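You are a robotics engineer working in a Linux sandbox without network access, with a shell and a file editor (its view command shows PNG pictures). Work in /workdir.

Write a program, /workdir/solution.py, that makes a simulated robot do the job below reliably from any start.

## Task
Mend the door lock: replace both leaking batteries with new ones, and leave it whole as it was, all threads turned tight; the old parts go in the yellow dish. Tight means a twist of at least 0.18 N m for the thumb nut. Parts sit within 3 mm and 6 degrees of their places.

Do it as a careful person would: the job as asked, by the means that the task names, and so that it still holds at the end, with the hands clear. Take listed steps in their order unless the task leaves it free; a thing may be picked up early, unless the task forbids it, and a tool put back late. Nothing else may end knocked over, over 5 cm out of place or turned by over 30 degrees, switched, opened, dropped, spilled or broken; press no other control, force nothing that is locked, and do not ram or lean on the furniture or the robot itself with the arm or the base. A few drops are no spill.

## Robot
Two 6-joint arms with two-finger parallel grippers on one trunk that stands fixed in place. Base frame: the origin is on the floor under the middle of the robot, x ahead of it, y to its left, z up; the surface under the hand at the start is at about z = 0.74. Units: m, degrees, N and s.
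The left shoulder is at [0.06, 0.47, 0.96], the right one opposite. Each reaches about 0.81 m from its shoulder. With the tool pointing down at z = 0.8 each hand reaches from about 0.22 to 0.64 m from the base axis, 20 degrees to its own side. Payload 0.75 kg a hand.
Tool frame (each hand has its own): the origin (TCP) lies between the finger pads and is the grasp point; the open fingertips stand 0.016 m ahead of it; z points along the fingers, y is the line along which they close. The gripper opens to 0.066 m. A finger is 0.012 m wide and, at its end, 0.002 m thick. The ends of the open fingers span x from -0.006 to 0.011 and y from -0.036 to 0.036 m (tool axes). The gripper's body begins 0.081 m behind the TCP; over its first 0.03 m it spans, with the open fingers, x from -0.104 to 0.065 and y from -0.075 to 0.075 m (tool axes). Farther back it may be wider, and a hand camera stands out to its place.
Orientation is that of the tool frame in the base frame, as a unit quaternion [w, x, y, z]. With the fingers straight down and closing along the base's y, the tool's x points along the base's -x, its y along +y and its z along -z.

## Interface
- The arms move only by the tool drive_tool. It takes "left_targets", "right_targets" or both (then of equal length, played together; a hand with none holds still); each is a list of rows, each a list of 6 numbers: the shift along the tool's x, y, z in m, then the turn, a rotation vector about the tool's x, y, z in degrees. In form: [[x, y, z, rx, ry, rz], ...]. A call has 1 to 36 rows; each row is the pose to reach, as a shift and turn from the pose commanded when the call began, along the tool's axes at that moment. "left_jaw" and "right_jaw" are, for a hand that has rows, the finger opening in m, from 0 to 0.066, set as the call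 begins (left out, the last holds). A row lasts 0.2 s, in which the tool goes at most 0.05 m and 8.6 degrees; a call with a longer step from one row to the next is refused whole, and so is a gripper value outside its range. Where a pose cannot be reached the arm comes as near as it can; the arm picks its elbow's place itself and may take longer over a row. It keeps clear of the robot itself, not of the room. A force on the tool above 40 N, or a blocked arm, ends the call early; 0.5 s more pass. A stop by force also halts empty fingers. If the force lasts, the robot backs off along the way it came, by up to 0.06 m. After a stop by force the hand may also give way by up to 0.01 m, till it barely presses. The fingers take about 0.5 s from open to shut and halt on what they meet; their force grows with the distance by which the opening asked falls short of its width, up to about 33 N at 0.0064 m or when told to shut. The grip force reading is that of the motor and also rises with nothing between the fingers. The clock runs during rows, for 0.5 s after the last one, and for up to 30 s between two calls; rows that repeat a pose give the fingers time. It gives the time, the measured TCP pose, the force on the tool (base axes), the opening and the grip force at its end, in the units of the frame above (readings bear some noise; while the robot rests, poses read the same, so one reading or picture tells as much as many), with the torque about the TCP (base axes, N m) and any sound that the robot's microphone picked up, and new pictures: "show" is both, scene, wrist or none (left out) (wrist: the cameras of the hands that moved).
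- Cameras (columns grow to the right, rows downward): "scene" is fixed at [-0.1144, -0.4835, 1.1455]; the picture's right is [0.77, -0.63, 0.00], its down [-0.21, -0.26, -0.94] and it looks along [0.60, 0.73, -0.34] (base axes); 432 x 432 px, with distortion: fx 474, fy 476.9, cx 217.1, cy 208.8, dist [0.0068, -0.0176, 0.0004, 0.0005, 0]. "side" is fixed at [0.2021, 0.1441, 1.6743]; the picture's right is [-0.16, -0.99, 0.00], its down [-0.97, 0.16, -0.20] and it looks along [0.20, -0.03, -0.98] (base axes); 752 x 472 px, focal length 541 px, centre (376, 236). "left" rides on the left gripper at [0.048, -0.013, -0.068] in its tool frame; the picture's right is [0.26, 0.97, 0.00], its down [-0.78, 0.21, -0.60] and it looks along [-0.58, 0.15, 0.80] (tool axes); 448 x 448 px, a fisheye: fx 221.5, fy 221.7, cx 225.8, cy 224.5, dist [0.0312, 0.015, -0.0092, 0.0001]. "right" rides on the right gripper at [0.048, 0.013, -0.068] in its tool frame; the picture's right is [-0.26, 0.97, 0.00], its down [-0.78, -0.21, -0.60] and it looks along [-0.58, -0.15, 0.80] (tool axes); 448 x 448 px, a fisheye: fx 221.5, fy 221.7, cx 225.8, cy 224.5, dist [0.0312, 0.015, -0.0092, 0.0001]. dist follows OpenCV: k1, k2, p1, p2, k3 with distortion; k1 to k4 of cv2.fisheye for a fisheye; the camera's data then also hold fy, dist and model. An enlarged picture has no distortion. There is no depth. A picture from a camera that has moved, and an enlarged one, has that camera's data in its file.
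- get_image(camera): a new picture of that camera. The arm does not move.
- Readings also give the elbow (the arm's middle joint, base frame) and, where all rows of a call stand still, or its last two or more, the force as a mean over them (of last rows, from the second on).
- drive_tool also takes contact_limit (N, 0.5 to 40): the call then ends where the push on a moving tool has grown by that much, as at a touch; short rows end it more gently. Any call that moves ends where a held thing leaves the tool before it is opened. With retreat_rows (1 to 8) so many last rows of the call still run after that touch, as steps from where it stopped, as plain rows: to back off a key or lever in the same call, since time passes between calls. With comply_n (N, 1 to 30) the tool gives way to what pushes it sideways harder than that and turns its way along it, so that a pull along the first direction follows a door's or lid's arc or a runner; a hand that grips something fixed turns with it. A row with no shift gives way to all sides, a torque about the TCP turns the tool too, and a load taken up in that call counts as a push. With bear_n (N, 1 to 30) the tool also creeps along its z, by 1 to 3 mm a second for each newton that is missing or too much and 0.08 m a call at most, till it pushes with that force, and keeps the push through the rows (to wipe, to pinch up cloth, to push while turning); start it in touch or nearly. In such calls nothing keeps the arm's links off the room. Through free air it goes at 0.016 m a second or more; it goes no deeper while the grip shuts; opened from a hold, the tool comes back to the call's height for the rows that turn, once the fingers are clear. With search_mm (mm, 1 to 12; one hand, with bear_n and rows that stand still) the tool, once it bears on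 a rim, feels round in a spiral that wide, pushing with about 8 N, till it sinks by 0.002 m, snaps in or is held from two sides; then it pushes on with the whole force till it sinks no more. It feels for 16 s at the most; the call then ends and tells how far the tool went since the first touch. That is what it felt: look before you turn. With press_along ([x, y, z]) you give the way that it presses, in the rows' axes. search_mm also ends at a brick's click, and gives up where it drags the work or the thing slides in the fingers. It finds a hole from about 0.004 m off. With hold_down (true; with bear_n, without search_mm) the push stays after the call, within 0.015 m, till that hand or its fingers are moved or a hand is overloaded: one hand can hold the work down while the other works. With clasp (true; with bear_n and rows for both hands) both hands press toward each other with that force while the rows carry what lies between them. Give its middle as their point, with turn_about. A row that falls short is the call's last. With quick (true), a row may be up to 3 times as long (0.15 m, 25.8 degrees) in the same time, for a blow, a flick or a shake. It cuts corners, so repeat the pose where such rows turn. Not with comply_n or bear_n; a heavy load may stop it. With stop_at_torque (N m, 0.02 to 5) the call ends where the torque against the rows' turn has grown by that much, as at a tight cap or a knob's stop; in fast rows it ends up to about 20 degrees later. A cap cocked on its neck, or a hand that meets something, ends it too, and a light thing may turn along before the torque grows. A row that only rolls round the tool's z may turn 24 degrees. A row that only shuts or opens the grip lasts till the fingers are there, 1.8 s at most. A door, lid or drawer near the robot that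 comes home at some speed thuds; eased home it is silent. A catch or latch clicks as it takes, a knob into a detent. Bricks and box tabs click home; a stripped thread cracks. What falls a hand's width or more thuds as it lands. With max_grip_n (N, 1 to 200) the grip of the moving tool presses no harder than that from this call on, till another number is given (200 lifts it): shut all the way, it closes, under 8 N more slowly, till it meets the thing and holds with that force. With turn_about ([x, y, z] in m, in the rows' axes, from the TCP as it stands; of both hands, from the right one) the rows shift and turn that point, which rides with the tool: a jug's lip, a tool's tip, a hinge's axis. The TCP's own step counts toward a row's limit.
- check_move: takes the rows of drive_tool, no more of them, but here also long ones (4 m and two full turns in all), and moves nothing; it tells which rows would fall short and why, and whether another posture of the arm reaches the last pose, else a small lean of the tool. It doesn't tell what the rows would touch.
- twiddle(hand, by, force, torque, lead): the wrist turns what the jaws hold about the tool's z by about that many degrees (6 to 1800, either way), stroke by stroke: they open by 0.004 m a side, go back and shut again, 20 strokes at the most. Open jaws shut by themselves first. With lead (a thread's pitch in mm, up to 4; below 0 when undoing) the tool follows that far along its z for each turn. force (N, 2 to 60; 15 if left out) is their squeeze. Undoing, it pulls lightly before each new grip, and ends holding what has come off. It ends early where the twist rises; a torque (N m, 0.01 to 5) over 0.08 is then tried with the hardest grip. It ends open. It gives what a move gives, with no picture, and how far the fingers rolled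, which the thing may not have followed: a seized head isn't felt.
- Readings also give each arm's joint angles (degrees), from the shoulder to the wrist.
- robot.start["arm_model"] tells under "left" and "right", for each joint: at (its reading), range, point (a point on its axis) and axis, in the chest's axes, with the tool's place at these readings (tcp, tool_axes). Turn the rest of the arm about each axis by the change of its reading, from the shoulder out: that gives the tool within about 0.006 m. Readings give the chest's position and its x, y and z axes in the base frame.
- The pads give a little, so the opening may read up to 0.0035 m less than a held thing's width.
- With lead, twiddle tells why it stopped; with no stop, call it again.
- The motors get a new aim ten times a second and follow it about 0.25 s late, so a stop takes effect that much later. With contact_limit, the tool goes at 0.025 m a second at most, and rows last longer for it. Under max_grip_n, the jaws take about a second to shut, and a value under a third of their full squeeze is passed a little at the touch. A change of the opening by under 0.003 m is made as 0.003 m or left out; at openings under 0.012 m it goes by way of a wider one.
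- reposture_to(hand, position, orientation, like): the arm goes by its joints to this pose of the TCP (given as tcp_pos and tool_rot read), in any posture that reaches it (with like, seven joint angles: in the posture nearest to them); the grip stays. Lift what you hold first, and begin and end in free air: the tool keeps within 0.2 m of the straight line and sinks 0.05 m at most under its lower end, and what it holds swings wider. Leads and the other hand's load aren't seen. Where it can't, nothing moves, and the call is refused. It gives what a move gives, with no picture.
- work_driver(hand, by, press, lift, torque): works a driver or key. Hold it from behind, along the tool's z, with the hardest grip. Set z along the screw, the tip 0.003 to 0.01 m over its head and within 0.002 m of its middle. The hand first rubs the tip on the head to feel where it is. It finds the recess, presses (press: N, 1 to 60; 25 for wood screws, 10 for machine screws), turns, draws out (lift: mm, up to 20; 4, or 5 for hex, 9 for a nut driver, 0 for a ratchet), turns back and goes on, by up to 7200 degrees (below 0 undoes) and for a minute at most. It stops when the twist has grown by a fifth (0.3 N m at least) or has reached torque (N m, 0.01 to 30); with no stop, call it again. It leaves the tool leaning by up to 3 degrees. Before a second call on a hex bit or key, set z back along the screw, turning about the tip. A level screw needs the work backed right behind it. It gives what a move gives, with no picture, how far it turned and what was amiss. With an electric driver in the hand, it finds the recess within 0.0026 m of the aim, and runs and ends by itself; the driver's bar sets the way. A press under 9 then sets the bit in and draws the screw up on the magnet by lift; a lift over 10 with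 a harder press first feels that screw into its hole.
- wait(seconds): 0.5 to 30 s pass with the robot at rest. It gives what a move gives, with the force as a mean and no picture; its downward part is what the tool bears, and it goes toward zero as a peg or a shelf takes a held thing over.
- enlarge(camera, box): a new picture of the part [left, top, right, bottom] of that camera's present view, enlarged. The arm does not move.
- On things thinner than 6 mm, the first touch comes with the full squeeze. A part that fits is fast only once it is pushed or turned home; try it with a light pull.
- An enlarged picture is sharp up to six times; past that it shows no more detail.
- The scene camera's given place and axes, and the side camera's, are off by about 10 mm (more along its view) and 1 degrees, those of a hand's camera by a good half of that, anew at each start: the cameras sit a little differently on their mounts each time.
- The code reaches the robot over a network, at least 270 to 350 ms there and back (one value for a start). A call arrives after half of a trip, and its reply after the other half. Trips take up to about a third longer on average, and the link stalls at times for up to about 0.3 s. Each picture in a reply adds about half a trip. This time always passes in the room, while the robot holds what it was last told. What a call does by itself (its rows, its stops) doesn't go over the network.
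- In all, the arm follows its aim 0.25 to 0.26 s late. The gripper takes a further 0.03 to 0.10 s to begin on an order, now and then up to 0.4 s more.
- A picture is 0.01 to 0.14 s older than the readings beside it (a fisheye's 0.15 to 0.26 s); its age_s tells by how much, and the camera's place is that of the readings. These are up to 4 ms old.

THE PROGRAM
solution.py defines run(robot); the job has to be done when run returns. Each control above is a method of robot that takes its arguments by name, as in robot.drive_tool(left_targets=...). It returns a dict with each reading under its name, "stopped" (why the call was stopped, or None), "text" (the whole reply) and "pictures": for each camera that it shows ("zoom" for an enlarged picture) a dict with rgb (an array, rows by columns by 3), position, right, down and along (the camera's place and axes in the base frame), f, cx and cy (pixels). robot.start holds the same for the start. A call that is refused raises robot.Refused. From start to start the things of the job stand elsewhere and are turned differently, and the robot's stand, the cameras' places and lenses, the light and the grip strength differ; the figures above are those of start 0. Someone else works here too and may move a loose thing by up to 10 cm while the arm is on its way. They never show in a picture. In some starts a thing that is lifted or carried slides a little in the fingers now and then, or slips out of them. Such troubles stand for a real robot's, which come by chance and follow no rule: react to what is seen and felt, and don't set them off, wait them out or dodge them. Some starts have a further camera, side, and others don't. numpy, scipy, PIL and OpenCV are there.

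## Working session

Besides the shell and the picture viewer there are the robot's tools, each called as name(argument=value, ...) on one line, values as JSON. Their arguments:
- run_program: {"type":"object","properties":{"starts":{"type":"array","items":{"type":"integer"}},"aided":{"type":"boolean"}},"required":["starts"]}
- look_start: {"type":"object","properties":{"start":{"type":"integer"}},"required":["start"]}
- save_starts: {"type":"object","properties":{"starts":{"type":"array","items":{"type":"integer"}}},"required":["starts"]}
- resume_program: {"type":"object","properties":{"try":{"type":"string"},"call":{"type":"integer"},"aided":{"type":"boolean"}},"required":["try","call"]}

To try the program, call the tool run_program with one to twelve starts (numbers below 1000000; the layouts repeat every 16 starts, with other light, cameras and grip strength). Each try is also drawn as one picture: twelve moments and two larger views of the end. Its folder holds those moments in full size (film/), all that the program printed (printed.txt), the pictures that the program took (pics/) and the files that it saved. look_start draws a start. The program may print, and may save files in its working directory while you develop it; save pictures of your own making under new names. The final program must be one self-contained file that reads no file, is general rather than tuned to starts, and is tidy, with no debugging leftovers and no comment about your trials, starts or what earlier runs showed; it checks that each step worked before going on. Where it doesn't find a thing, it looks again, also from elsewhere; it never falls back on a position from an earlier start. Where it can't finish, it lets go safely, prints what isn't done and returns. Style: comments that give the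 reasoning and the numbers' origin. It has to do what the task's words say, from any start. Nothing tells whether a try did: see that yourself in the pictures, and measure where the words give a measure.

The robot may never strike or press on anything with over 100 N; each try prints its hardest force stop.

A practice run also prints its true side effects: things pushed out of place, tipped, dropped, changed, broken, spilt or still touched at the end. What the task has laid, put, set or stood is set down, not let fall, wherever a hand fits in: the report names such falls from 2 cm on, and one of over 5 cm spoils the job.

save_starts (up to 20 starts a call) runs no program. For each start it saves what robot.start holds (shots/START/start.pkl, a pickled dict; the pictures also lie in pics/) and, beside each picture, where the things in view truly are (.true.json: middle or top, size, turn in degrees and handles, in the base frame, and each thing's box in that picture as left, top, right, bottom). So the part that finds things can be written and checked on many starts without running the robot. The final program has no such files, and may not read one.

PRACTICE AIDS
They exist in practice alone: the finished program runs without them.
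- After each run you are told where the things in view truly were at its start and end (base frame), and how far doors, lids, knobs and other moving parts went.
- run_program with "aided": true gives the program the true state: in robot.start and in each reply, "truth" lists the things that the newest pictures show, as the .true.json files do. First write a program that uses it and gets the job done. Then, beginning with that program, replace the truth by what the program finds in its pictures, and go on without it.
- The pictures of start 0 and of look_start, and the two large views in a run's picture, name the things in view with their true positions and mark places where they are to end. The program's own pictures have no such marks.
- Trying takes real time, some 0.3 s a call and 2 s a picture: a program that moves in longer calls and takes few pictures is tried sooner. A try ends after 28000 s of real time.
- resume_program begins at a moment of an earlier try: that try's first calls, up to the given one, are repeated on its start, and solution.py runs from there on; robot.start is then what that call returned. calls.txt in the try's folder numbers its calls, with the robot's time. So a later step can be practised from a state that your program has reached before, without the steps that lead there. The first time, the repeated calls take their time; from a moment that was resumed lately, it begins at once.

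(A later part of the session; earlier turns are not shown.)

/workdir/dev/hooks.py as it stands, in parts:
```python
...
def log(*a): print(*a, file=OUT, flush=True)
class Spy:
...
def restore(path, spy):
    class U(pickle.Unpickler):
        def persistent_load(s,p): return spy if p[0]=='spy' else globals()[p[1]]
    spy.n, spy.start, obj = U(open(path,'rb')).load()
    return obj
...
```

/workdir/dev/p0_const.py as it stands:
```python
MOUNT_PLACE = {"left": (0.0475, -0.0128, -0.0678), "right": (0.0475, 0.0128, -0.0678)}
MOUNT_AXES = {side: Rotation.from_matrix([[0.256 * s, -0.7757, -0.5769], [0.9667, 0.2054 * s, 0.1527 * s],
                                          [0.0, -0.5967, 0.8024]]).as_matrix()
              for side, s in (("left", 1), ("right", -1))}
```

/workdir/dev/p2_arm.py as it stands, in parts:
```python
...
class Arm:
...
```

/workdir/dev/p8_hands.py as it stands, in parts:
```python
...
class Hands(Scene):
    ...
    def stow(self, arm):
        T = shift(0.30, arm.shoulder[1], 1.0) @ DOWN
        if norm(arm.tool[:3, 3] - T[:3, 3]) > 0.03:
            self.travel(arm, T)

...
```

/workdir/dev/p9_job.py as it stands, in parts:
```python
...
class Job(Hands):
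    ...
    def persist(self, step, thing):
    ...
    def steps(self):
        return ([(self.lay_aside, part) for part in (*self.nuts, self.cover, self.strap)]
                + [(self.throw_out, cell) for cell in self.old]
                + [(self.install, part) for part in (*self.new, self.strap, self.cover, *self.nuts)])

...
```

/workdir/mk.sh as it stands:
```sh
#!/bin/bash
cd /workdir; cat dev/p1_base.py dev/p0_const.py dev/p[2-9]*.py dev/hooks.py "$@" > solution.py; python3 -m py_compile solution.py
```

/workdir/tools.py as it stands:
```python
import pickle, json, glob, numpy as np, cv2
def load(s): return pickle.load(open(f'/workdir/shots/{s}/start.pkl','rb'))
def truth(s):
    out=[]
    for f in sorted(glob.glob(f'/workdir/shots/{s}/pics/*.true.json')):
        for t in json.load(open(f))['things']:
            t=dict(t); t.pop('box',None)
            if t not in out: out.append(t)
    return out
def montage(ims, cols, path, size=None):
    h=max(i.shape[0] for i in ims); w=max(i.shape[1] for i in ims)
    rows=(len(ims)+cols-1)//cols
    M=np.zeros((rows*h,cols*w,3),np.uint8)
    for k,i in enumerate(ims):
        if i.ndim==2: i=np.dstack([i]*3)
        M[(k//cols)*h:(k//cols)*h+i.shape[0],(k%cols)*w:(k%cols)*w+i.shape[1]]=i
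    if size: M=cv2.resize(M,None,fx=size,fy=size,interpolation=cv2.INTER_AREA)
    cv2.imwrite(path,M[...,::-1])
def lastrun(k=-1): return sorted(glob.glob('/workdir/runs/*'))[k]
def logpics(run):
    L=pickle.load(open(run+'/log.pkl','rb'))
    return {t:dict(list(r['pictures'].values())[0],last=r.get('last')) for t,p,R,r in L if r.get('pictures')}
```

```bash
cd /workdir; R=runs/023_start1; sed -n '515,680p' $R/log.txt | cut -c1-150 | grep -v "cheapest\|share 0.00 n 0" | head -130
```

```text
   see #551 l lock       share 0.84 n 105 chi 1 moved [-0.  -0.1  0.2] [0.1 0.  0. ]
   see #551 l thumb nut  share 0.91 n 56 chi 0 moved [ 0.  -0.1  0.3] [-0.  0.  0.]
      nut height 2.55
      back #551 t 1153 p [369.77 121.11 815.75] err [ 0.73 -0.27 -0.19] rot [   1.32    0.01 -174.53] w 35.7 F [ 4.6 -4.7 -0.4] q6 161
      shut #552 t 1155 p [368.77 120.87 815.74]  w 24.2 F [-4.3  3.9 -0.8] q6 161
    turned #553 t 1159 p [369.32 121.75 815.29]  w 24.2 F [-2.2  3.6 -0.9] q6 -158
      truth [('door l', [0.409, 0.138, 0.778], -74.0, 0)]
   see #557 l lock       share 0.84 n 104 chi 1 moved [-0.2 -0.   0.2] [ 0.1  0.  -0.1]
   see #557 l thumb nut  share 0.91 n 56 chi 0 moved [ 0.  -0.1  0.3] [-0.  0.  0.]
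      nut height 1.87
      back #559 t 1171 p [368.83 121.88 816.12] err [-0.12  0.34  0.82] rot [   0.25    0.12 -174.79] w 36.2 F [ 0.8  0.  -0.5] q6 160
      shut #560 t 1173 p [368.43 121.52 816.3 ]  w 24.8 F [ 1.9 -2.2  1.2] q6 160
    turned #561 t 1176 p [368.71 121.72 815.64]  w 24.8 F [0.  0.4 0.7] q6 -158
      truth [('door l', [0.409, 0.138, 0.778], -74.0, 0)]
   see #565 l lock       share 0.83 n 104 chi 0 moved [ 0.1 -0.1  0.1] [0.1 0.  0. ]
   see #565 l thumb nut  share 0.88 n 56 chi 0 moved [ 0.  -0.1  0.1] [-0.  0.  0.]
      nut height 1.07
      back #565 t 1184 p [368.66 121.29 816.1 ] err [-0.22 -0.14  1.58] rot [   0.5     0.1  -174.11] w 35.7 F [-3.5  3.7 -1.7] q6 161
      shut #566 t 1186 p [368.53 121.   816.28]  w 24.4 F [ 4.1 -6.5  1. ] q6 161
   #567 drive_tool: stopped in row 27 (left hand): the held thing left the tool; the commanded pose is now the measured one []
    turned #567 t 1198 p [354.22 117.52 816.69]  w 0.0 F [-4.   4.9 -1.8] q6 54
      truth [('door l', [0.412, 0.137, 0.778], -74.0, 0)]
      settled twist 0.05
      settled twist 0.07
      settled twist 0.10
      settled twist -0.01
      settled twist 0.00
   see #591 l lock       share 0.35 n 40 chi 5 moved [ 0.1  0.6 -0.1] [ 0.  -0.  -0.6]
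   see #591 l lock       share 0.96 n 52 chi 11 moved [-12.    2.2  -0.6] [-0.1 -0.1 -0.6]
SETBACK the thumb nut is not where it was
   see #596 l lock       share 0.84 n 135 chi 1 moved [-0.5  0.6  0.3] [-0.1  0.1  0.3]
   see #596 l thumb nut  share 0.95 n 56 chi 1 moved [-0.2 -0.3  1.9] [0.3 0.  0. ]
   see #598 l lock       share 0.95 n 102 chi 2 moved [-0.7 -0.7  0.6] [ 0.1  0.3 -0.1]
   see #598 l thumb nut  share 0.93 n 56 chi 0 moved [-0.2 -0.2  0.7] [0.  0.1 0. ]
   at grip #601 t 1253 p [367.22 133.59 816.08] err [-0.92 -0.31  0.45] rot [-0.12  0.11 -0.06] w 35.7 F [-7.5  7.5 -0.9] q6 3
   see #604 l lock       share 0.78 n 128 chi 13 moved [ 1.2  0.9 -1.2] [-0.1 -0.  -0.6]
   see #604 l thumb nut  share 0.98 n 56 chi 2 moved [ 0.2 -0.  -0.7] [-0.9  0.1 -0. ]
      nut height 2.25
      back #606 t 1262 p [370.22 133.49 815.66] err [0.56 0.09 0.37] rot [  -0.04   -0.72 -161.09] w 35.7 F [ 1.7 -1.5  1.5] q6 -159
      shut #607 t 1264 p [369.78 132.9  815.71]  w 24.2 F [-5.8  5.3 -0.3] q6 -159
   see #611 l lock       share 0.78 n 136 chi 1 moved [ 0.3  0.2 -0.1] [ 0. -0. -0.]
   see #611 l thumb nut  share 0.99 n 56 chi 1 moved [ 0.  -0.1 -0.2] [-0.7  0.   0. ]
      nut height 3.03
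      back #612 t 1276 p [369.95 132.64 816.48] err [-0.04 -0.71  0.43] rot [  -0.64   -1.41 -161.07] w 36.2 F [-2.8  2.9 -0.9] q6 -159
      shut #613 t 1278 p [370.16 132.84 816.57]  w 24.8 F [-3.5  3.7  0.1] q6 -158
   see #617 l lock       share 0.77 n 136 chi 0 moved [ 0.2  0.  -0.1] [ 0. -0. -0.]
   see #617 l thumb nut  share 0.99 n 56 chi 1 moved [ 0.  -0.2 -0.2] [-0.5  0.1  0. ]
      nut height 3.77
      back #618 t 1290 p [370.13 132.55 817.16] err [ 0.03 -0.73  0.39] rot [  -0.82   -1.74 -161.08] w 35.7 F [-3.3  3.7 -0.7] q6 -159
      shut #619 t 1292 p [370.22 132.78 817.26]  w 24.4 F [-6.2  6.9 -0.4] q6 -159
   see #623 l lock       share 0.78 n 137 chi 1 moved [ 0.1  0.3 -0.1] [ 0.  -0.1  0. ]
   see #623 l thumb nut  share 0.99 n 56 chi 0 moved [-0.  -0.1 -0.2] [-0.4  0.   0. ]
      nut height 4.49
      back #623 t 1301 p [370.49 132.58 817.6 ] err [ 0.17 -0.74  0.15] rot [  -0.99   -1.99 -160.6 ] w 36.2 F [-0.6  0.9  1.3] q6 -158
      shut #624 t 1304 p [370.49 132.59 817.64]  w 24.4 F [-6.2  6.1  0.6] q6 -159
   see #627 l lock       share 0.99 n 43 chi 9 moved [-0.  -5.3  2. ] [-0.1  0.1 -0.8]
    lifted #627 t 1310 p [364.5  136.76 819.4 ] err [-5.16  5.02  1.33] rot [ 1.57  1.54 -0.01] w 24.3 F [ -3.5   2.7 -15. ] q6 160
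      truth [('door l', [0.404, 0.154, 0.778], -76.0, 1)]
      lock moved 0.99 [-0.03 -5.3   1.98] [-0.07  0.14 -0.77]
   see #629 l thumb nut  share 0.97 n 40 chi 7 moved [-0.3  0.  -2.5] [ 0.6 -4.8  0. ]
   #630 drive_tool: stopped in row 8 (left hand): the force on the tool passed its limit at 40 N (the readings are from after the stop); the commanded
SETBACK the left arm was stopped in row 8 (left hand): the force on the tool passed its limit at 40 N (the readings are from after the stop); the comm
   see #632 l thumb nut  share 0.15 n 35 chi 7 moved [ 2.5  0.4 -1.3] [-0.4  2.9  0. ]
   see #632 l thumb nut  share 0.95 n 35 chi 4 moved [-8.  -1.7  3.1] [-0.2 -3.7 -0. ]
   #633 drive_tool: stopped in row 6 (left hand): the held thing left the tool; the commanded pose is now the measured one []
SETBACK the thumb nut slipped out of the fingers
   spot thumb nut 0.72 [490.  54. 753.] 0
   see #638 l thumb nut  share 0.79 n 56 chi 29 moved [-7.7  8.  21.1] [ -2.2 -11.9   1.2]
   see #640 l tray       share 0.86 n 65 chi 2 moved [ 3.2  0.2 -1. ] [ 0.2 -0.6 -0. ]
   see #640 l cell rest  share 0.99 n 49 chi 9 moved [-1.  -3.   2.5] [-0.2 -0.2 -0.3]
   see #640 l thumb nut  share 0.73 n 56 chi 31 moved [-8.3  8.  12.5] [0.3 5.3 0.1]
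   see #642 l thumb nut  share 0.97 n 56 chi 53 moved [-3.7  5.  18.3] [1.4 4.8 0. ]
   at grip #649 t 1355 p [462.61  76.99 806.67] err [-2.25  2.55 -0.23] rot [0.31 0.31 0.01] w 36.0 F [-11.9  10.6  -1.9] q6 -43
      shut #650 t 1357 p [463.36  76.74 807.38]  w 24.8 F [-10.1  10.1   0.1] q6 -44
   see #652 l thumb nut  share 0.97 n 40 chi 1 moved [ 0.  -0.4  0.8] [-2.5 -0.   0. ]
   see #654 l thumb nut  share 0.97 n 37 chi 7 moved [ 0.1 -2.6  1. ] [ 2.1  0.1 -0. ]
   #655 drive_tool: stopped in row 8 (left hand): the force on the tool passed its limit at 40 N (the readings are from after the stop); the commanded
SETBACK the left arm was stopped in row 8 (left hand): the force on the tool passed its limit at 40 N (the readings are from after the stop); the comm
   see #657 l thumb nut  share 0.94 n 37 chi 2 moved [-0.1 -1.1 -0.4] [-1.3 -0.3 -0. ]
   #658 drive_tool: stopped in row 6 (left hand): the held thing left the tool; the commanded pose is now the measured one []
SETBACK the thumb nut slipped out of the fingers
   spot thumb nut 0.74 [476.  62. 753.] 0
   see #663 l thumb nut  share 0.91 n 56 chi 38 moved [-7.1  6.3 24.1] [  2.5 -15.2   1.9]
   see #665 l tray       share 0.88 n 68 chi 3 moved [ 1.6  2.  -1.2] [ 0.4 -0.4  0.1]
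   see #665 l cell rest  share 0.98 n 52 chi 3 moved [ 0.  -1.6  1.1] [-0.1 -0.1 -0.1]
   see #665 l thumb nut  share 0.74 n 56 chi 8 moved [-2.5  1.3  6.2] [-2.6  4.8 -0.1]
   see #667 l thumb nut  share 0.94 n 56 chi 53 moved [-3.9  4.5 14.4] [-1.5  7.6 -0.1]
   at grip #674 t 1402 p [458.8   71.98 804.85] err [ 0.14 -0.95  0.42] rot [-0.22 -0.16 -0.17] w 36.0 F [ 2.4 -3.  -0.1] q6 -42
      shut #675 t 1404 p [457.99  71.84 805.14]  w 24.9 F [-7.8  6.3  0.2] q6 -42
   see #677 l thumb nut  share 0.97 n 41 chi 3 moved [0.1 1.3 1.3] [-1.3  0.1 -0. ]
   see #679 l thumb nut  share 0.97 n 41 chi 1 moved [-0.  -0.6  0.5] [ 1.4 -0.   0. ]
   #681 drive_tool: stopped in row 11 (left hand): the force on the tool passed its limit at 42 N (the readings are from after the stop); the commande
      down #681 t 1415 p [455.36  75.98 803.89] err [-20.75 -34.33  40.93] rot [-3.54 -0.49 -2.4 ] w 24.8 F [ 3.9 -4.4  6. ] q6 -47
   see #684 l thumb nut  share 0.09 n 56 chi 2 moved [-1.5 -2.9  0.1] [-0.  0. -0.]
   see #684 l thumb nut  share 0.25 n 56 chi 12 moved [  1.5 -14.9   1.3] [-0.2  0.1 -0.1]
   see #684 l thumb nut  share 0.27 n 56 chi 2 moved [  1.5 -17.9   0.6] [-0.2  0.  -0. ]
SETBACK the thumb nut is not where it was
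   spot thumb nut 0.76 [476.  68. 753.] 0
   see #689 l thumb nut  share 0.86 n 56 chi 30 moved [-7.3  2.9 21.6] [ -3.2 -11.7   1.6]
   see #691 l tray       share 0.87 n 67 chi 3 moved [ 2.9  0.9 -1.3] [ 0.2 -0.6  0.1]
   see #691 l cell rest  share 0.96 n 53 chi 2 moved [ 0.6 -1.   0.9] [-0.1 -0.1 -0. ]
   see #691 l thumb nut  share 0.75 n 56 chi 13 moved [-6.1  0.3  5.8] [-1.4  3.1 -0.1]
   see #693 l thumb nut  share 0.95 n 56 chi 63 moved [-3.3  2.5 15.9] [-0.2  6.8  0. ]
   see #693 l thumb nut  share 0.95 n 56 chi 58 moved [-3.4  2.5 15.7] [-0.5  6.7 -0.7]
   at grip #700 t 1452 p [455.12  72.64 803.92] err [ 0.59 -1.08  1.52] rot [-0.23 -0.4  -0.11] w 35.7 F [ 9.6 -8.2  1.3] q6 -74
      shut #701 t 1454 p [453.7   73.83 803.88]  w 25.0 F [-3.1  2.1  0.1] q6 -74
   see #703 l thumb nut  share 0.98 n 41 chi 3 moved [0.9 1.3 1.3] [ 0.1  0.1 -0. ]
   see #710 l thumb nut  share 0.90 n 41 chi 4 moved [ 0.1  0.4 -1.8] [ 0.  -0.8  0. ]
   see #711 l lock       share 0.07 n 97 chi 10 moved [-0.6 -4.7 -0.2] [-0.6  0.3  0.2]
   see #711 l lock       share 0.14 n 97 chi 4 moved [ 0. -8.  0.] [-0.1  0.  -2. ]
   see #711 l lock       share 0.14 n 96 chi 0 moved [-2.2 -7.9  0. ] [-0.  0. -2.]
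SETBACK the lock is not where it was
   #713 drive_tool: stopped in row 7 (left hand): the held thing left the tool; the commanded pose is now the measured one ['heard: thud']
SETBACK the thumb nut slipped out of the fingers
TROUBLE eight tries with the thumb nut have failed
   thing thumb nut [360.   142.01 954.08] -84 tilt 12.9
   thing tray [387.69  69.06 744.02] 83 tilt 0.3
   thing leaflet [600.    50.09 740.  ] -91 tilt 0.0
   thing yellow dish [ 301.2  -117.89  759.33] 83 tilt 0.1
   thing tub [ 474.12 -292.52  750.01] 180 tilt 0.0
   thing cell rest [ 424.93 -114.3   754.91] -7 tilt 0.0
   thing leaking cell [298.18 -96.28 761.14] 22 tilt 0.2
   thing leaking cell [ 304.94 -136.95  761.67] 23 tilt 0.3
   offsets [ 2.54  1.14  0.24 -4.59 -0.5   0.42]
   offsets [-1.22 -1.18  2.22  5.59  0.11 -0.78]
```

```bash
cd /workdir; for s in 2 6; do R=runs/023_start$s; grep -B12 -A14 "SETBACK" $R/log.txt | cut -c1-150 | grep -v "share 0.00 n 0"; echo ======; done; grep -h "settled\|SEATED thumb\|torque grew" runs/023_start[2356781]/log.txt | cut -c1-75 | paste - - - | awk '{print $1,$6,$(NF-14),$(NF-13),$(NF-12),$(NF-11),$(NF-10),$(NF-9),$(NF-8),$(NF-7),$(NF-6),$(NF-5),$(NF-4),$(NF-3)}'
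```

```text
   see #434 l thumb nut  share 0.90 n 56 chi 1 moved [-0.9  0.8  0.2] [ 0.1  0.  -0. ]
   cheapest 0.02 ['left', 60, 0, 0]
   see #436 l thumb nut  share 0.94 n 56 chi 0 moved [-0.1  0.1 -0. ] [-0. -0.  0.]
   at grip #442 t 916 p [451.54 137.49 763.43] err [-0.51  0.37 -0.77] rot [-0.11  0.14 -0.16] w 36.1 F [ 1.4  0.8 -0.7] q6 8
      shut #443 t 917 p [451.45 137.58 763.52]  w 24.8 F [ 1.9 -0.8 -0.2] q6 8
   see #445 l thumb nut  share 0.89 n 47 chi 2 moved [ 0.3  0.6 -1.2] [ 0.8 -0.5 -0. ]
   see #447 l thumb nut  share 0.93 n 46 chi 1 moved [-0.1  0.4 -0.6] [0.8 0.1 0. ]
   see #448 l lock       share 0.89 n 127 chi 4 moved [ 0.8 -1.2 -1.2] [-0.3 -0.2  0.1]
      over #448 t 924 p [364.29  32.53 836.04] err [0.06 1.9  0.04] rot [ 0.75 -1.19 -0.01] w 24.8 F [ 4.1 -6.3 -1.5] q6 60
   see #450 l thumb nut  share 0.93 n 47 chi 0 moved [-0.1  0.2 -0.3] [ 0.3  0.1 -0. ]
   see #451 l lock       share 0.91 n 126 chi 1 moved [ 0.2 -0.2 -0.1] [-0.  -0.1  0. ]
      over #451 t 927 p [364.58  30.17 828.57] err [ 0.6  -0.47  0.29] rot [ 0.22 -0.45 -0.02] w 24.8 F [-3.6  4.2 -3.1] q6 59
SETBACK the thumb nut has slid in the fingers
   see #453 l thumb nut  share 0.93 n 47 chi 0 moved [-0.   0.1 -0.2] [0.1 0.  0. ]
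   cheapest 1.36 [array([0.45, 0.14, 0.75]), np.float64(-92.65152838638785), 0]
   see #455 l thumb nut  share 0.94 n 47 chi 0 moved [-0.   0.2 -0.3] [0.3 0.1 0. ]
      down #457 t 939 p [449.82 138.44 764.49] err [ 0.13  1.49 -1.29] rot [-0.03  0.03  0.03] w 24.8 F [13.6 -9.1 -1.2] q6 43
   see #460 l thumb nut  share 0.94 n 56 chi 0 moved [-0.1 -0.5  0.4] [ 0.   0.1 -0. ]
   cheapest 0.02 ['left', 60, 0, 0]
   see #462 l yellow dish share 0.30 n 54 chi 1 moved [ 0.9  2.7 -0.5] [ 0.1 -0.1 -0.2]
   see #462 l yellow dish share 0.30 n 55 chi 1 moved [ 0.9  3.4 -0.2] [ 0.  -0.   0.9]
   see #462 l thumb nut  share 0.90 n 56 chi 5 moved [ 0.3 -1.3  0.3] [-0.1 -0.1  0. ]
   cheapest 0.02 ['left', 60, 0, 0]
======
      SEATED thumb nut 0.96 [ 0.29 -0.04  1.24] [0.36 1.17 0.  ]
CHECKPOINT 11 call 464
STEP 11 install thumb nut
   cheapest 0.06 ['left', 30, 0, 0]
   see #466 l tray       share 0.81 n 41 chi 0 moved [-0.2  0.   0.1] [0.  0.  0.3]
   see #466 l thumb nut  share 0.00 n 56 chi 0 moved [-0. -0. -0.] [-0.  0.  0.]
   see #466 l thumb nut  share 0.00 n 56 chi 0 moved [-0.  -0.1 -0. ] [-0.  0.  0.]
   see #466 l thumb nut  share 0.00 n 56 chi 0 moved [-0.5 -1.1 -0. ] [-0.  0.  0.]
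SETBACK the thumb nut is not where it was
   spot thumb nut 0.73 [308. 126. 753.] 0
   spot thumb nut 0.59 [356. 384. 753.] 0
   spot thumb nut 0.32 [294.  30. 753.] 0
   see #473 l thumb nut  share 0.24 n 32 chi 2 moved [-6.   4.1 -0.7] [-6.  -4.7 -0.3]
   spot thumb nut 0.77 [304. 138. 769.] 0
   spot thumb nut 0.73 [352. 380. 753.] 0
   see #477 l thumb nut  share 0.97 n 56 chi 0 moved [ 2.2 -1.2  2.5] [ 0.8 -0.7 -0. ]
   cheapest 4.81 ['left', 270, -20, 0]
   see #480 l tray       share 0.67 n 87 chi 1 moved [ 0.8 -1.8 -1.3] [-0.5 -0.4 -0.3]
   see #480 l cell rest  share 1.00 n 88 chi 2 moved [-0.3  2.9  0.1] [-0.1 -0.1 -0.2]
======
#482 21 twist 0.31 SEATED thumb nut 0.85 [ 0.08 -0.3 1.57] [ 1.24awk: cmd. line:1: (FILENAME=- FNR=2) fatal: attempt to access field -5
```

```bash
cd /workdir; for s in 2 3 5 6 7 8; do echo "start $s"; grep -B4 -A6 "torque grew" runs/023_start$s/log.txt | grep "back\|shut\|turned\|settled\|SEATED\|height" | cut -c1-140; done; grep -h "settled" runs/023_start*/log.txt | wc -l
```

```text
start 2
      nut height 0.34
      back #537 t 1120 p [363.95  31.55 813.59] err [ 0.57  0.17 -0.94] rot [   0.3    -0.24 -161.84] w 35.7 F [-1.9  4.3 -3.7] q6 160
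      shut #538 t 1122 p [363.34  31.05 813.78]  w 24.8 F [ 2.  -1.5  0.3] q6 160
    turned #539 t 1127 p [361.74  30.78 813.68]  w 24.2 F [ 0.3 -1.2 -0.2] q6 106
      settled twist 0.21
      settled twist 0.34
      nut height 0.69
      back #628 t 1311 p [368.25 131.9  816.37] err [ 0.51 -0.28  1.52] rot [   0.36    0.01 -153.06] w 36.1 F [ 4.3 -4.6 -0.6] q6 160
      shut #629 t 1314 p [367.93 131.91 816.24]  w 24.8 F [ 5.9 -6.9  1.2] q6 161
    turned #631 t 1327 p [367.78 132.68 815.87]  w 24.2 F [ 5.7 -6.3  3.6] q6 -42
      settled twist 0.28
      SEATED thumb nut 0.94 [-0.08 -0.1   0.54] [-0.01 -0.6   0.  ]
start 3
      nut height 0.37
      back #487 t 1006 p [323.76  51.95 814.76] err [ 0.3  -0.67  0.43] rot [   0.28   -0.27 -148.37] w 36.2 F [-0.8  0.8 -1.2] q6 159
      shut #488 t 1008 p [323.77  52.04 814.77]  w 24.8 F [ 2.4 -5.8  0. ] q6 159
    turned #489 t 1013 p [323.43  52.15 814.84]  w 24.3 F [-0.7  1.5  0. ] q6 102
      settled twist 0.28
      SEATED thumb nut 0.90 [0.15 0.01 0.65] [ 0.37  0.53 -0.  ]
      nut height 0.52
      back #573 t 1190 p [358.16 146.86 815.43] err [ 0.36 -0.49  1.12] rot [   0.18    0.03 -136.8 ] w 36.7 F [-3.8  4.9 -0.8] q6 160
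      shut #574 t 1192 p [358.35 146.69 815.62]  w 24.8 F [-0.1  0.  -0.2] q6 160
    turned #575 t 1197 p [357.57 146.22 815.53]  w 24.3 F [ 4.  -3.4  1.2] q6 109
      settled twist 0.20
      settled twist 0.32
start 5
      nut height 0.55
      back #434 t 943 p [307.03  77.64 815.65] err [-0.11 -0.21  0.8 ] rot [   0.6     0.4  -168.94] w 35.8 F [-0.5  2.1 -2.1] q6 159
      shut #435 t 945 p [307.21  77.76 815.74]  w 24.3 F [-0.1  0.5 -0.2] q6 159
    turned #436 t 952 p [306.35  77.27 815.67]  w 24.3 F [0.5 0.2 0.7] q6 67
      settled twist 0.25
      settled twist 0.36
      nut height 0.66
      back #523 t 1135 p [299.91 177.85 815.62] err [-0.18 -0.27  0.77] rot [   0.42    0.04 -159.01] w 36.6 F [ 2.7 -2.1 -0.8] q6 161
      shut #524 t 1138 p [300.33 178.07 815.6 ]  w 24.8 F [-0.1  1.2 -0.8] q6 161
    turned #525 t 1143 p [300.23 178.06 815.62]  w 24.2 F [ 2.2 -2.2  1.2] q6 105
      settled twist 0.29
      SEATED thumb nut 0.93 [ 0.22 -0.04  0.19] [0.15 0.63 0.  ]
start 6
      nut height 0.83
      back #428 t 887 p [298.63 159.9  813.77] err [-0.46  0.44 -1.08] rot [  -0.05    0.1  -168.97] w 36.3 F [ 2.2 -2.8 -2.5] q6 160
      shut #429 t 889 p [298.7  160.02 813.86]  w 24.9 F [ 0.8 -3.7 -0.2] q6 160
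    turned #430 t 893 p [298.89 160.08 813.84]  w 24.9 F [-0.6 -0.1 -0.3] q6 130
      settled twist 0.21
      settled twist 0.18
      settled twist 0.25
      settled twist 0.24
      nut height 0.43
      back #454 t 924 p [298.65 159.83 813.77] err [ 0.35  0.67 -0.73] rot [  -0.26    0.04 -167.87] w 36.6 F [ 4.4 -4.7  0.9] q6 161
      shut #455 t 927 p [298.11 159.94 813.67]  w 24.9 F [ 1.3 -1.4  3.5] q6 162
    turned #456 t 930 p [297.65 159.18 813.69]  w 24.3 F [ 0.2 -0.6 -0.2] q6 132
      settled twist 0.33
      SEATED thumb nut 0.96 [ 0.29 -0.04  1.24] [0.36 1.17 0.  ]
      nut height 0.98
      back #575 t 1166 p [283.8  258.91 815.16] err [-0.13  0.15  0.31] rot [   0.38    0.22 -159.5 ] w 36.3 F [-1.   0.2 -3.2] q6 160
      shut #576 t 1169 p [283.61 258.99 815.7 ]  w 24.9 F [0.2 1.8 0.3] q6 161
    turned #579 t 1188 p [283.77 259.79 815.34]  w 24.3 F [ 2.6 -2.8  2.1] q6 -117
      settled twist 0.25
      settled twist 0.32
start 7
      nut height 0.97
      back #480 t 998 p [340.43  24.42 813.66] err [-0.35  0.58 -0.75] rot [   0.01    0.06 -160.46] w 35.9 F [-2.3  4.8 -2.3] q6 160
      shut #481 t 1001 p [340.52  24.52 813.96]  w 24.1 F [ 0.8 -0.3  0. ] q6 160
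    turned #482 t 1004 p [340.73  24.41 813.96]  w 24.1 F [ 2.1 -2.5  0.1] q6 122
      settled twist 0.24
      settled twist 0.36
      nut height 0.49
      back #574 t 1189 p [353.27 123.54 814.22] err [ 0.66 -0.15  0.16] rot [   0.75   -0.12 -151.49] w 36.2 F [-0.8  0.2 -1.2] q6 160
      shut #575 t 1191 p [352.78 123.2  814.25]  w 24.7 F [-1.5  0.3 -0.2] q6 161
    turned #577 t 1202 p [352.06 123.62 814.26]  w 24.3 F [-0.5  0.   2.6] q6 43
      settled twist 0.30
      SEATED thumb nut 0.95 [ 0.17 -0.15  0.57] [0.63 0.14 0.  ]
start 8
      nut height 0.40
      back #478 t 1014 p [393.53  95.14 815.77] err [-0.43  0.24  1.19] rot [   0.15    0.13 -166.89] w 36.6 F [ 1.4 -1.9  0.2] q6 160
      shut #479 t 1016 p [393.75  95.13 815.87]  w 24.8 F [-4.8  4.9 -0.1] q6 160
    turned #480 t 1021 p [393.9   94.74 816.08]  w 24.2 F [ 6.3 -6.9  1.8] q6 107
      settled twist 0.31
      SEATED thumb nut 0.94 [ 0.21 -0.01  0.53] [ 0.22  0.57 -0.  ]
      nut height 0.33
      back #560 t 1195 p [377.69 194.31 815.52] err [-0.48  0.46  0.85] rot [  -0.4     0.32 -158.76] w 35.8 F [ 2.5 -1.9 -2.4] q6 160
      shut #561 t 1197 p [377.79 194.42 815.63]  w 24.2 F [ 2.2 -2.9 -1. ] q6 160
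    turned #562 t 1202 p [378.03 194.08 815.64]  w 24.2 F [-1.   0.1  0.4] q6 112
      settled twist 0.26
      settled twist 0.44
29
```

```bash
cd /workdir; grep CHECKPOINT runs/023_start4/log.txt; cat > dev/r5.py <<'EOF'
def run(robot):
    raw=robot; robot=Spy(robot); job=restore('/workdir/runs/023_start4/ck_5.pkl',robot)
    orig=Arm.take
    def take(self,reply):
        orig(self,reply)
        if robot.n>=222:
            r=raw.get_image(camera='scene')
            cv2.imwrite('sc_%04d.png'%robot.n,r['pictures']['scene']['rgb'][...,::-1])
            log(robot.n,r['time_s'],[(t['name'],t['centre'],t['tilt']) for t in r['truth'] if 'centre' in t and t['name'] in('repair tray','thumb nut') or 'strap' in t['name']], [l for l in r['text'].split('\n') if 'heard' in l])
    Arm.take=take
    step,thing=job.steps()[5]; job.persist(step,thing)
    job.stow(job.arms[0])
EOF
./mk.sh dev/r5.py
```

```text
CHECKPOINT 0 call 20
CHECKPOINT 1 call 84
CHECKPOINT 2 call 149
CHECKPOINT 3 call 166
CHECKPOINT 4 call 183
CHECKPOINT 5 call 208
CHECKPOINT 6 call 235
CHECKPOINT 7 call 264
CHECKPOINT 8 call 326
```

resume_program(try="023_start4", call=208, aided=true)

```text
start 4: the program crashed; ended at 486 s after 15 calls; force stops 0; side effects: lock old is still touched; picture: runs/024_start4/film.png
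truly, at the start (base frame, m): door lock middle [0.413, 0.28, 0.778], turned -114.0 degrees; battery cover middle [0.36, 0.243, 0.779], turned -114.0 degrees; fresh battery middle [0.519, 0.022, 0.758], turned 100.0 degrees; fresh battery middle [0.528, -0.041, 0.754], turned -179.0 degrees; thumb nut middle [0.381, 0.289, 0.803], turned -114.0 degrees; thumb nut middle [0.34, 0.197, 0.803], turned -114.0 degrees; yellow dish top [0.358, 0.041, 0.75], turned -89.0 degrees; yellow dish middle [0.358, 0.041, 0.758], turned -89.0 degrees; cell rest middle [0.467, -0.025, 0.753], turned -89.0 degrees; repair tray middle [0.387, 0.163, 0.747], turned -89.0 degrees; recycling tub middle [0.418, -0.21, 0.75], turned -90.0 degrees; leaflet middle [0.677, 0.122, 0.873], turned -87.0 degrees
truly, at the end (base frame, m): door lock middle [0.411, 0.28, 0.778], turned -115.0 degrees; battery strap middle [0.275, 0.324, 0.75], turned -89.0 degrees; battery cover middle [0.459, 0.189, 0.763], turned -89.0 degrees; fresh battery middle [0.518, 0.024, 0.758], turned 98.0 degrees; fresh battery middle [0.529, -0.041, 0.754], turned -179.0 degrees; thumb nut middle [0.314, 0.311, 0.753], turned -39.0 degrees; thumb nut middle [0.278, 0.235, 0.753], turned -48.0 degrees; leaking battery middle [0.361, 0.042, 0.759], turned -120.0 degrees; leaking battery middle [0.353, 0.225, 0.813], turned -115.0 degrees; yellow dish top [0.358, 0.041, 0.75], turned -89.0 degrees; repair tray middle [0.387, 0.163, 0.747], turned -89.0 degrees; yellow dish middle [0.358, 0.041, 0.758], turned -89.0 degrees; cell rest middle [0.467, -0.025, 0.753], turned -89.0 degrees; leaflet middle [0.677, 0.122, 0.873], turned -87.0 degrees; recycling tub middle [0.418, -0.21, 0.75], turned -90.0 degrees; green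 tea tin middle [0.368, -0.83, 0.777], turned -90.0 degrees
Traceback (most recent call last):
  File "solution.py", line 1594, in run
    step,thing=job.steps()[5]; job.persist(step,thing)
                               ~~~~~~~~~~~^^^^^^^^^^^^
  File "solution.py", line 1487, in persist
    return step(thing)
  File "solution.py", line 1360, in throw_out
    arm = self.pick(cell, lambda arm, held: 3 * (arm is not self.nearest_arm(self.dish)))
  File "solution.py", line 1316, in pick
    self.take_off(thing)
    ~~~~~~~~~~~~~^^^^^^^
  File "solution.py", line 1312, in take_off
    self.go(arm, shift(z=0.05 if part is self.cover else 0.035) @ start, 0.005)
    ~~~~~~~^^^^^^^^^^^^^^^^^^^^^^^^^^^^^^^^^^^^^^^^^^^^^^^^^^^^^^^^^^^^^^^^^^^^
  File "solution.py", line 999, in go
    self.check(arm, arm.move(T, step, **options))
                    ~~~~~~~~^^^^^^^^^^^^^^^^^^^^
  File "solution.py", line 252, in move
    return self.follow(self.line(T, step), **options)
           ~~~~~~~~~~~^^^^^^^^^^^^^^^^^^^^^^^^^^^^^^^
  File "solution.py", line 226, in follow
    if not self.send(aims[i:i + 36], jaw, **options):
           ~~~~~~~~~^^^^^^^^^^^^^^^^^^^^^^^^^^^^^^^^
  File "solution.py", line 201, in send
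    self.take(self.robot.drive_tool(**options))
    ~~~~~~~~~^^^^^^^^^^^^^^^^^^^^^^^^^^^^^^^^^^
  File "solution.py", line 1592, in take
    log(robot.n,r['time_s'],[(t['name'],t['centre'],t['tilt']) for t in r['truth'] if 'centre' in t and t['name'] in('repair tray','thumb nut') or 'strap' in t['name']], [l for l in r['text'].split('\n') if 'heard' in l])
                ~^^^^^^^^^^
KeyError: 'time_s'
```

```bash
cd /workdir; sed -i "s/r\['time_s'\]/reply['time_s']/; s/r\['truth'\]/r.get('truth',[])/" dev/r5.py; ./mk.sh dev/r5.py
```

```text
(no output)
```

resume_program(try="023_start4", call=208, aided=true)

```text
start 4: the program ran to its end; ended at 508 s after 28 calls; force stops 0; side effects: none; picture: runs/025_start4/film.png
truly, at the start (base frame, m): door lock middle [0.413, 0.28, 0.778], turned -114.0 degrees; battery cover middle [0.36, 0.243, 0.779], turned -114.0 degrees; fresh battery middle [0.519, 0.022, 0.758], turned 100.0 degrees; fresh battery middle [0.528, -0.041, 0.754], turned -179.0 degrees; thumb nut middle [0.381, 0.289, 0.803], turned -114.0 degrees; thumb nut middle [0.34, 0.197, 0.803], turned -114.0 degrees; yellow dish top [0.358, 0.041, 0.75], turned -89.0 degrees; yellow dish middle [0.358, 0.041, 0.758], turned -89.0 degrees; cell rest middle [0.467, -0.025, 0.753], turned -89.0 degrees; repair tray middle [0.387, 0.163, 0.747], turned -89.0 degrees; recycling tub middle [0.418, -0.21, 0.75], turned -90.0 degrees; leaflet middle [0.677, 0.122, 0.873], turned -87.0 degrees
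truly, at the end (base frame, m): door lock middle [0.412, 0.28, 0.778], turned -115.0 degrees; battery strap middle [0.275, 0.324, 0.75], turned -89.0 degrees; battery cover middle [0.459, 0.189, 0.763], turned -89.0 degrees; fresh battery middle [0.518, 0.024, 0.758], turned 98.0 degrees; fresh battery middle [0.529, -0.041, 0.754], turned -179.0 degrees; thumb nut middle [0.314, 0.311, 0.753], turned -39.0 degrees; thumb nut middle [0.278, 0.235, 0.753], turned -48.0 degrees; leaking battery middle [0.361, 0.042, 0.759], turned -120.0 degrees; leaking battery middle [0.344, 0.018, 0.759], turned -90.0 degrees; yellow dish top [0.359, 0.041, 0.75], turned -89.0 degrees; recycling tub middle [0.418, -0.21, 0.75], turned -90.0 degrees; repair tray middle [0.387, 0.163, 0.747], turned -89.0 degrees; green tea tin middle [0.368, -0.83, 0.777], turned -90.0 degrees
```

```bash
cd /workdir; grep "^2[0-9][0-9] " runs/025_start4/log.txt | cut -c1-260;  grep "see" runs/025_start4/log.txt | tail -5
```

```text
222 488.1 [('battery strap', [0.275, 0.324, 0.75], 0), ('thumb nut', [0.314, 0.311, 0.753], 0), ('thumb nut', [0.278, 0.235, 0.753], 0), ('repair tray', [0.387, 0.163, 0.747], 0)] []
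225 492.1 [('battery strap', [0.275, 0.324, 0.75], 0), ('thumb nut', [0.314, 0.311, 0.753], 0), ('thumb nut', [0.278, 0.235, 0.753], 0), ('repair tray', [0.387, 0.163, 0.747], 0)] []
226 494.8 [('battery strap', [0.275, 0.324, 0.75], 0), ('thumb nut', [0.314, 0.311, 0.753], 0), ('thumb nut', [0.278, 0.235, 0.753], 0), ('repair tray', [0.387, 0.163, 0.747], 0)] []
227 497.3 [('battery strap', [0.275, 0.324, 0.75], 0), ('thumb nut', [0.314, 0.311, 0.753], 0), ('thumb nut', [0.278, 0.235, 0.753], 0), ('repair tray', [0.387, 0.163, 0.747], 0)] []
228 500.1 [('battery strap', [0.275, 0.324, 0.75], 0), ('thumb nut', [0.314, 0.311, 0.753], 0), ('thumb nut', [0.278, 0.235, 0.753], 0), ('repair tray', [0.387, 0.163, 0.747], 0)] []
230 507.4 [('battery strap', [0.275, 0.324, 0.75], 0), ('thumb nut', [0.314, 0.311, 0.753], 0), ('thumb nut', [0.278, 0.235, 0.753], 0), ('repair tray', [0.387, 0.163, 0.747], 0)] []
   see #219 l lock       share 0.84 n 356 chi 1 moved [-0.2 -1.5  0. ] [-0.2  0.  -0.4]
   see #221 l leaking cell share 0.74 n 37 chi 6 moved [-1.2 -0.   2.2] [0.  2.1 0.4]
   see #223 l leaking cell share 0.76 n 37 chi 0 moved [ 0.  0. -0.] [0.  0.9 0.2]
   see #224 l yellow dish share 0.83 n 139 chi 5 moved [ 0.8 -3.4 -1.1] [-0.2 -0.1 -0.2]
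   see #229 l leaking cell share 0.69 n 74 chi 2 moved [0.6 1.7 1.4] [-0.   0.4 -0.3]
```

```bash
cd /workdir; for s in 1 2 3 5 6 7 8; do echo start $s; awk '/STEP 0/{exit} /spot (cell rest|tub|yellow|tray)|thing (cell rest|tub)/' runs/023_start$s/log.txt | cut -c1-70 | tr '\n' ';' ; echo; grep "cell rest" runs/023_start$s/log.txt | grep see | awk '{printf "%s ", $7}'; echo; done; for k in "leaking cell" "fresh cell" "strap" "cover" "thumb nut" "lock"; do echo $k; grep -h "see.* $k " runs/023_start[235678]/log.txt | sed 's/.*share //' | awk '$3>0{print $1}' | sort -n | awk '{a[NR]=$1} END{print NR, a[1],a[2],a[3],a[4],a[5],a[int(NR*.1)],a[int(NR/2)]}';  grep -h "see.* $k " runs/023_start[235678]/log.txt | sed 's/.*chi //' | awk '{print $1}' | sort -nr | head -8 | tr '\n' ' '; echo; done
```

```text
start 1
   spot tray 0.95 [370.  24. 747.] 85;   spot yellow dish 0.77 [ 302.  -132.   758.5] 77;   spot tub 0.72 [ 470. -292.  750.] 176;   spot cell rest 0.76 [ 428.  -118.   753.5] 0;   thing tub [ 476.86 -298.94  750.04] -180 tilt 0.0;   thing cell rest [ 423.59 -122.82  753.8 ] -7 tilt 0.0;
0.77 0.94 0.42 0.47 0.00 0.00 0.64 0.01 0.09 0.00 0.17 0.00 0.00 0.00 0.00 0.00 0.00 0.99 0.98 0.96 
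start 2
   spot tray 1.00 [410. -20. 747.] 92;   spot yellow dish 0.71 [ 350.  -196.   758.5] 86;   spot cell rest 0.80 [ 479.  -193.   753.5] 83;   thing cell rest [ 489.58 -182.01  754.66] 92 tilt 0.0;
0.99 0.00 0.96 0.99 1.00 0.00 0.00 0.00 0.00 0.98 1.00 0.00 0.00 0.97 0.93 0.00 0.00 0.00 0.00 0.00 0.00 
start 3
   spot tray 0.99 [346.  56. 747.] 82;   spot yellow dish 0.92 [ 246.  -116.   758.5] 86;   spot cell rest 0.87 [ 380.  -139.   753.5] 83;   spot tub 0.98 [ 422. -356.  750.] 92;   thing cell rest [ 392.14 -134.7   756.28] 84 tilt 0.0;   thing tub [ 429.36 -362.85  749.01] 90 tilt 0.0;
0.99 0.00 0.00 0.99 1.00 0.99 0.99 1.00 0.99 0.99 0.99 0.97 0.00 0.00 0.00 0.00 
start 5
   spot tray 0.96 [374.  84. 747.] 92;   spot yellow dish 0.89 [ 318.  -124.   758.5] 95;   spot cell rest 0.94 [ 455.  -118.   753.5] 89;   spot tub 0.93 [ 458. -304.  750.] 84;   thing cell rest [ 454.55 -115.26  755.67] 94 tilt 0.0;   thing tub [ 467.04 -312.89  748.83] 90 tilt 0.1;
0.99 0.99 0.96 0.99 1.00 0.97 0.99 0.98 0.99 0.94 0.00 0.00 0.00 0.00 
start 6
   spot tray 1.00 [318. 144. 747.] 95;   spot yellow dish 0.88 [254.  -44.  758.5] 86;   spot cell rest 0.85 [389.  -28.  753.5] 89;   spot tub 0.88 [ 418. -220.  750.] 92;   thing cell rest [385.77 -20.13 756.4 ] 92 tilt 0.0;   thing tub [ 420.83 -219.21  749.77] 91 tilt 0.0;
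1.00 1.00 0.00 1.00 0.74 0.93 0.94 1.00 0.00 0.00 0.99 0.00 0.00 1.00 0.00 0.00 
start 7
   spot tray 1.00 [390.  80. 747.] 89;   spot yellow dish 0.87 [ 306.  -120.   758.5] 86;   spot cell rest 0.84 [ 440.  -121.   753.5] 89;   spot tub 0.99 [ 458. -308.  750.] 84;   thing cell rest [ 446.52 -116.67  756.02] 90 tilt 0.1;   thing tub [ 471.4  -311.19  749.27] 90 tilt 0.1;
1.00 1.00 0.95 0.98 0.99 0.99 0.94 0.98 0.94 0.93 0.00 0.00 0.00 0.00 0.00 0.00 
start 8
   spot tray 0.98 [418. 104. 747.] 89;   spot yellow dish 0.97 [394.  -20.  758.5] 0;   spot tub 0.95 [ 478. -284.  750.] 92;   spot cell rest 0.94 [ 497.  -100.   753.5] 89;   thing tub [ 476.25 -305.63  749.02] 91 tilt 0.1;   thing cell rest [ 491.25 -106.6   756.01] 87 tilt 0.0;
0.99 0.98 0.99 0.99 0.97 0.99 0.99 0.00 0.00 0.00 0.00 1.00 0.00 0.00 0.54 0.70 
leaking cell
58 0.61 0.65 0.65 0.66 0.66 0.66 0.74
26 10 8 8 7 7 7 7 
fresh cell
155 0.71 0.76 0.76 0.76 0.76 0.80 0.87
62 59 30 22 17 15 15 15 
strap
60 0.80 0.82 0.83 0.83 0.86 0.87 0.92
5 4 2 1 1 1 1 1 
cover
60 0.55 0.60 0.60 0.67 0.68 0.68 0.81
23 17 4 4 4 3 3 3 
thumb nut
307 0.00 0.00 0.00 0.24 0.79 0.87 0.93
5 3 3 2 2 2 2 2 
lock
372 0.30 0.63 0.65 0.66 0.67 0.74 0.84
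41 40 35 25 22 21 20 17 
```

```bash
cd /workdir; grep -B3 -A3 "fresh cell.*chi \(62\|59\|30\) " runs/023_start*/log.txt | cut -c6-150; grep  "cover *share 0.\(5\|6\)" runs/023_start*/log.txt | cut -c6-150;  grep  "lock *share 0.\(3\|4\|5\|6[0-5]\)" runs/023_start[2-8]/log.txt | cut -c6-150
```

```text
023_start6/log.txt-   see #15 l lock       share 0.00 n 0 chi 0 moved [ 0. -0. -0.] [-0. -0.  0.]
023_start6/log.txt-   see #15 l yellow dish share 0.00 n 0 chi 0 moved [ 0. -0.  0.] [-0. -0. -0.]
023_start6/log.txt-   see #15 l cell rest  share 0.00 n 0 chi 0 moved [0. 0. 0.] [ 0. -0. -0.]
023_start6/log.txt:   see #15 l fresh cell share 0.89 n 74 chi 62 moved [ 2.1 -6.2  1.1] [-0.5  0.9  0.2]
023_start6/log.txt:   see #15 l fresh cell share 0.93 n 74 chi 59 moved [-6.8 -4.7  2.1] [-0.2 -2.3 -0.8]
023_start6/log.txt-   see #18 r tray       share 0.77 n 92 chi 1 moved [13.5 -9.9  5.5] [-0.4 -1.1 -1.4]
023_start6/log.txt-   see #18 r lock       share 0.00 n 0 chi 0 moved [0. 0. 0.] [-0.  0.  0.]
023_start6/log.txt-   see #18 r yellow dish share 0.98 n 163 chi 17 moved [ 3.2 -6.9 -6.1] [1.2 0.1 0.2]

023_start6/log.txt-   see #20 r cell rest  share 0.74 n 74 chi 16 moved [ 0.1  2.9 -0.2] [ 0.2  0.1 -0.2]
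023_start6/log.txt-   see #20 r tub        share 0.93 n 215 chi 17 moved [0.4 1.5 6.1] [-0.4  1.  -0.1]
023_start6/log.txt-   see #20 r fresh cell share 0.00 n 0 chi 0 moved [0. 0. 0.] [ 0.  0. -0.]
023_start6/log.txt:   see #20 r fresh cell share 0.94 n 77 chi 30 moved [-1.2 -1.4 -4.7] [-0.3 -1.6 -0.3]
023_start6/log.txt-   thing cover [295.88 209.17 778.24] -83 tilt 0.1
023_start6/log.txt-   thing thumb nut [301.65 159.51 802.26] -83 tilt 0.1
023_start6/log.txt-   thing thumb nut [290.06 258.84 802.23] -83 tilt 0.1
023_start1/log.txt:   see #368 l cover      share 0.68 n 204 chi 8 moved [-2.2  1.9 -0.7] [ 0.1  0.2 -0. ]
023_start2/log.txt:   see #406 l cover      share 0.68 n 204 chi 4 moved [-2.2 -0.4  0.8] [-0.1  0.3  0.7]
023_start3/log.txt:   see #156 l cover      share 0.69 n 184 chi 0 moved [-0.   0.  -0.1] [-0.2 -0.1  0.2]
023_start3/log.txt:   see #161 l cover      share 0.60 n 204 chi 1 moved [ 0.6 -0.3 -0.4] [ 0.  -0.6  0.3]
023_start3/log.txt:   see #388 l cover      share 0.55 n 204 chi 4 moved [-1.5 -0.7 -0.5] [-0.1  0.1 -0.1]
023_start3/log.txt:   see #390 l cover      share 0.60 n 204 chi 3 moved [ 0.5  0.1 -0.7] [-0.  -0.   0.1]
023_start4/log.txt:   see #152 l cover      share 0.68 n 190 chi 2 moved [ 0.5 -0.8 -0.4] [-0.1 -0.1 -0.2]
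023_start8/log.txt:   see #139 l cover      share 0.68 n 189 chi 1 moved [ 0.4 -0.4 -0.6] [-0.1  0.1 -0.1]
023_start8/log.txt:   see #402 l cover      share 0.67 n 186 chi 1 moved [-0.3  0.6 -1. ] [-0.1  0.1 -0.1]
023_start4/log.txt:   see #15 l lock       share 0.60 n 85 chi 4 moved [-0.3  1.1  0.2] [ 0.3  0.1 -0.1]
023_start6/log.txt:   see #11 l lock       share 0.63 n 241 chi 3 moved [ 1.5  1.1 -1.1] [ 0.   0.8 -0.5]
023_start7/log.txt:   see #15 l lock       share 0.30 n 29 chi 0 moved [ 0.5 -0.  -0.2] [-0. -0.  0.]
023_start8/log.txt:   see #11 l lock       share 0.65 n 208 chi 6 moved [0.4 1.2 4. ] [ 0.   0.1 -0.5]
```

```bash
cd /workdir; python3 - <<'EOF'
from tools import *
ims=[]
for r,n in (('023_start3',388),('023_start3',390),('023_start2',406)):
    im=pickle.load(open('runs/%s/raw_%04d.pkl'%(r,n),'rb'))['rgb'].copy()
    ims.append(im)
for r,n in (('023_start3',388),('023_start3',390),('023_start2',406)):
    ims.append(cv2.imread('runs/%s/see_%04d_cover.jpg'%(r,n))[...,::-1])
montage(ims,3,'m.png')
EOF
```

```text
(no output)
```

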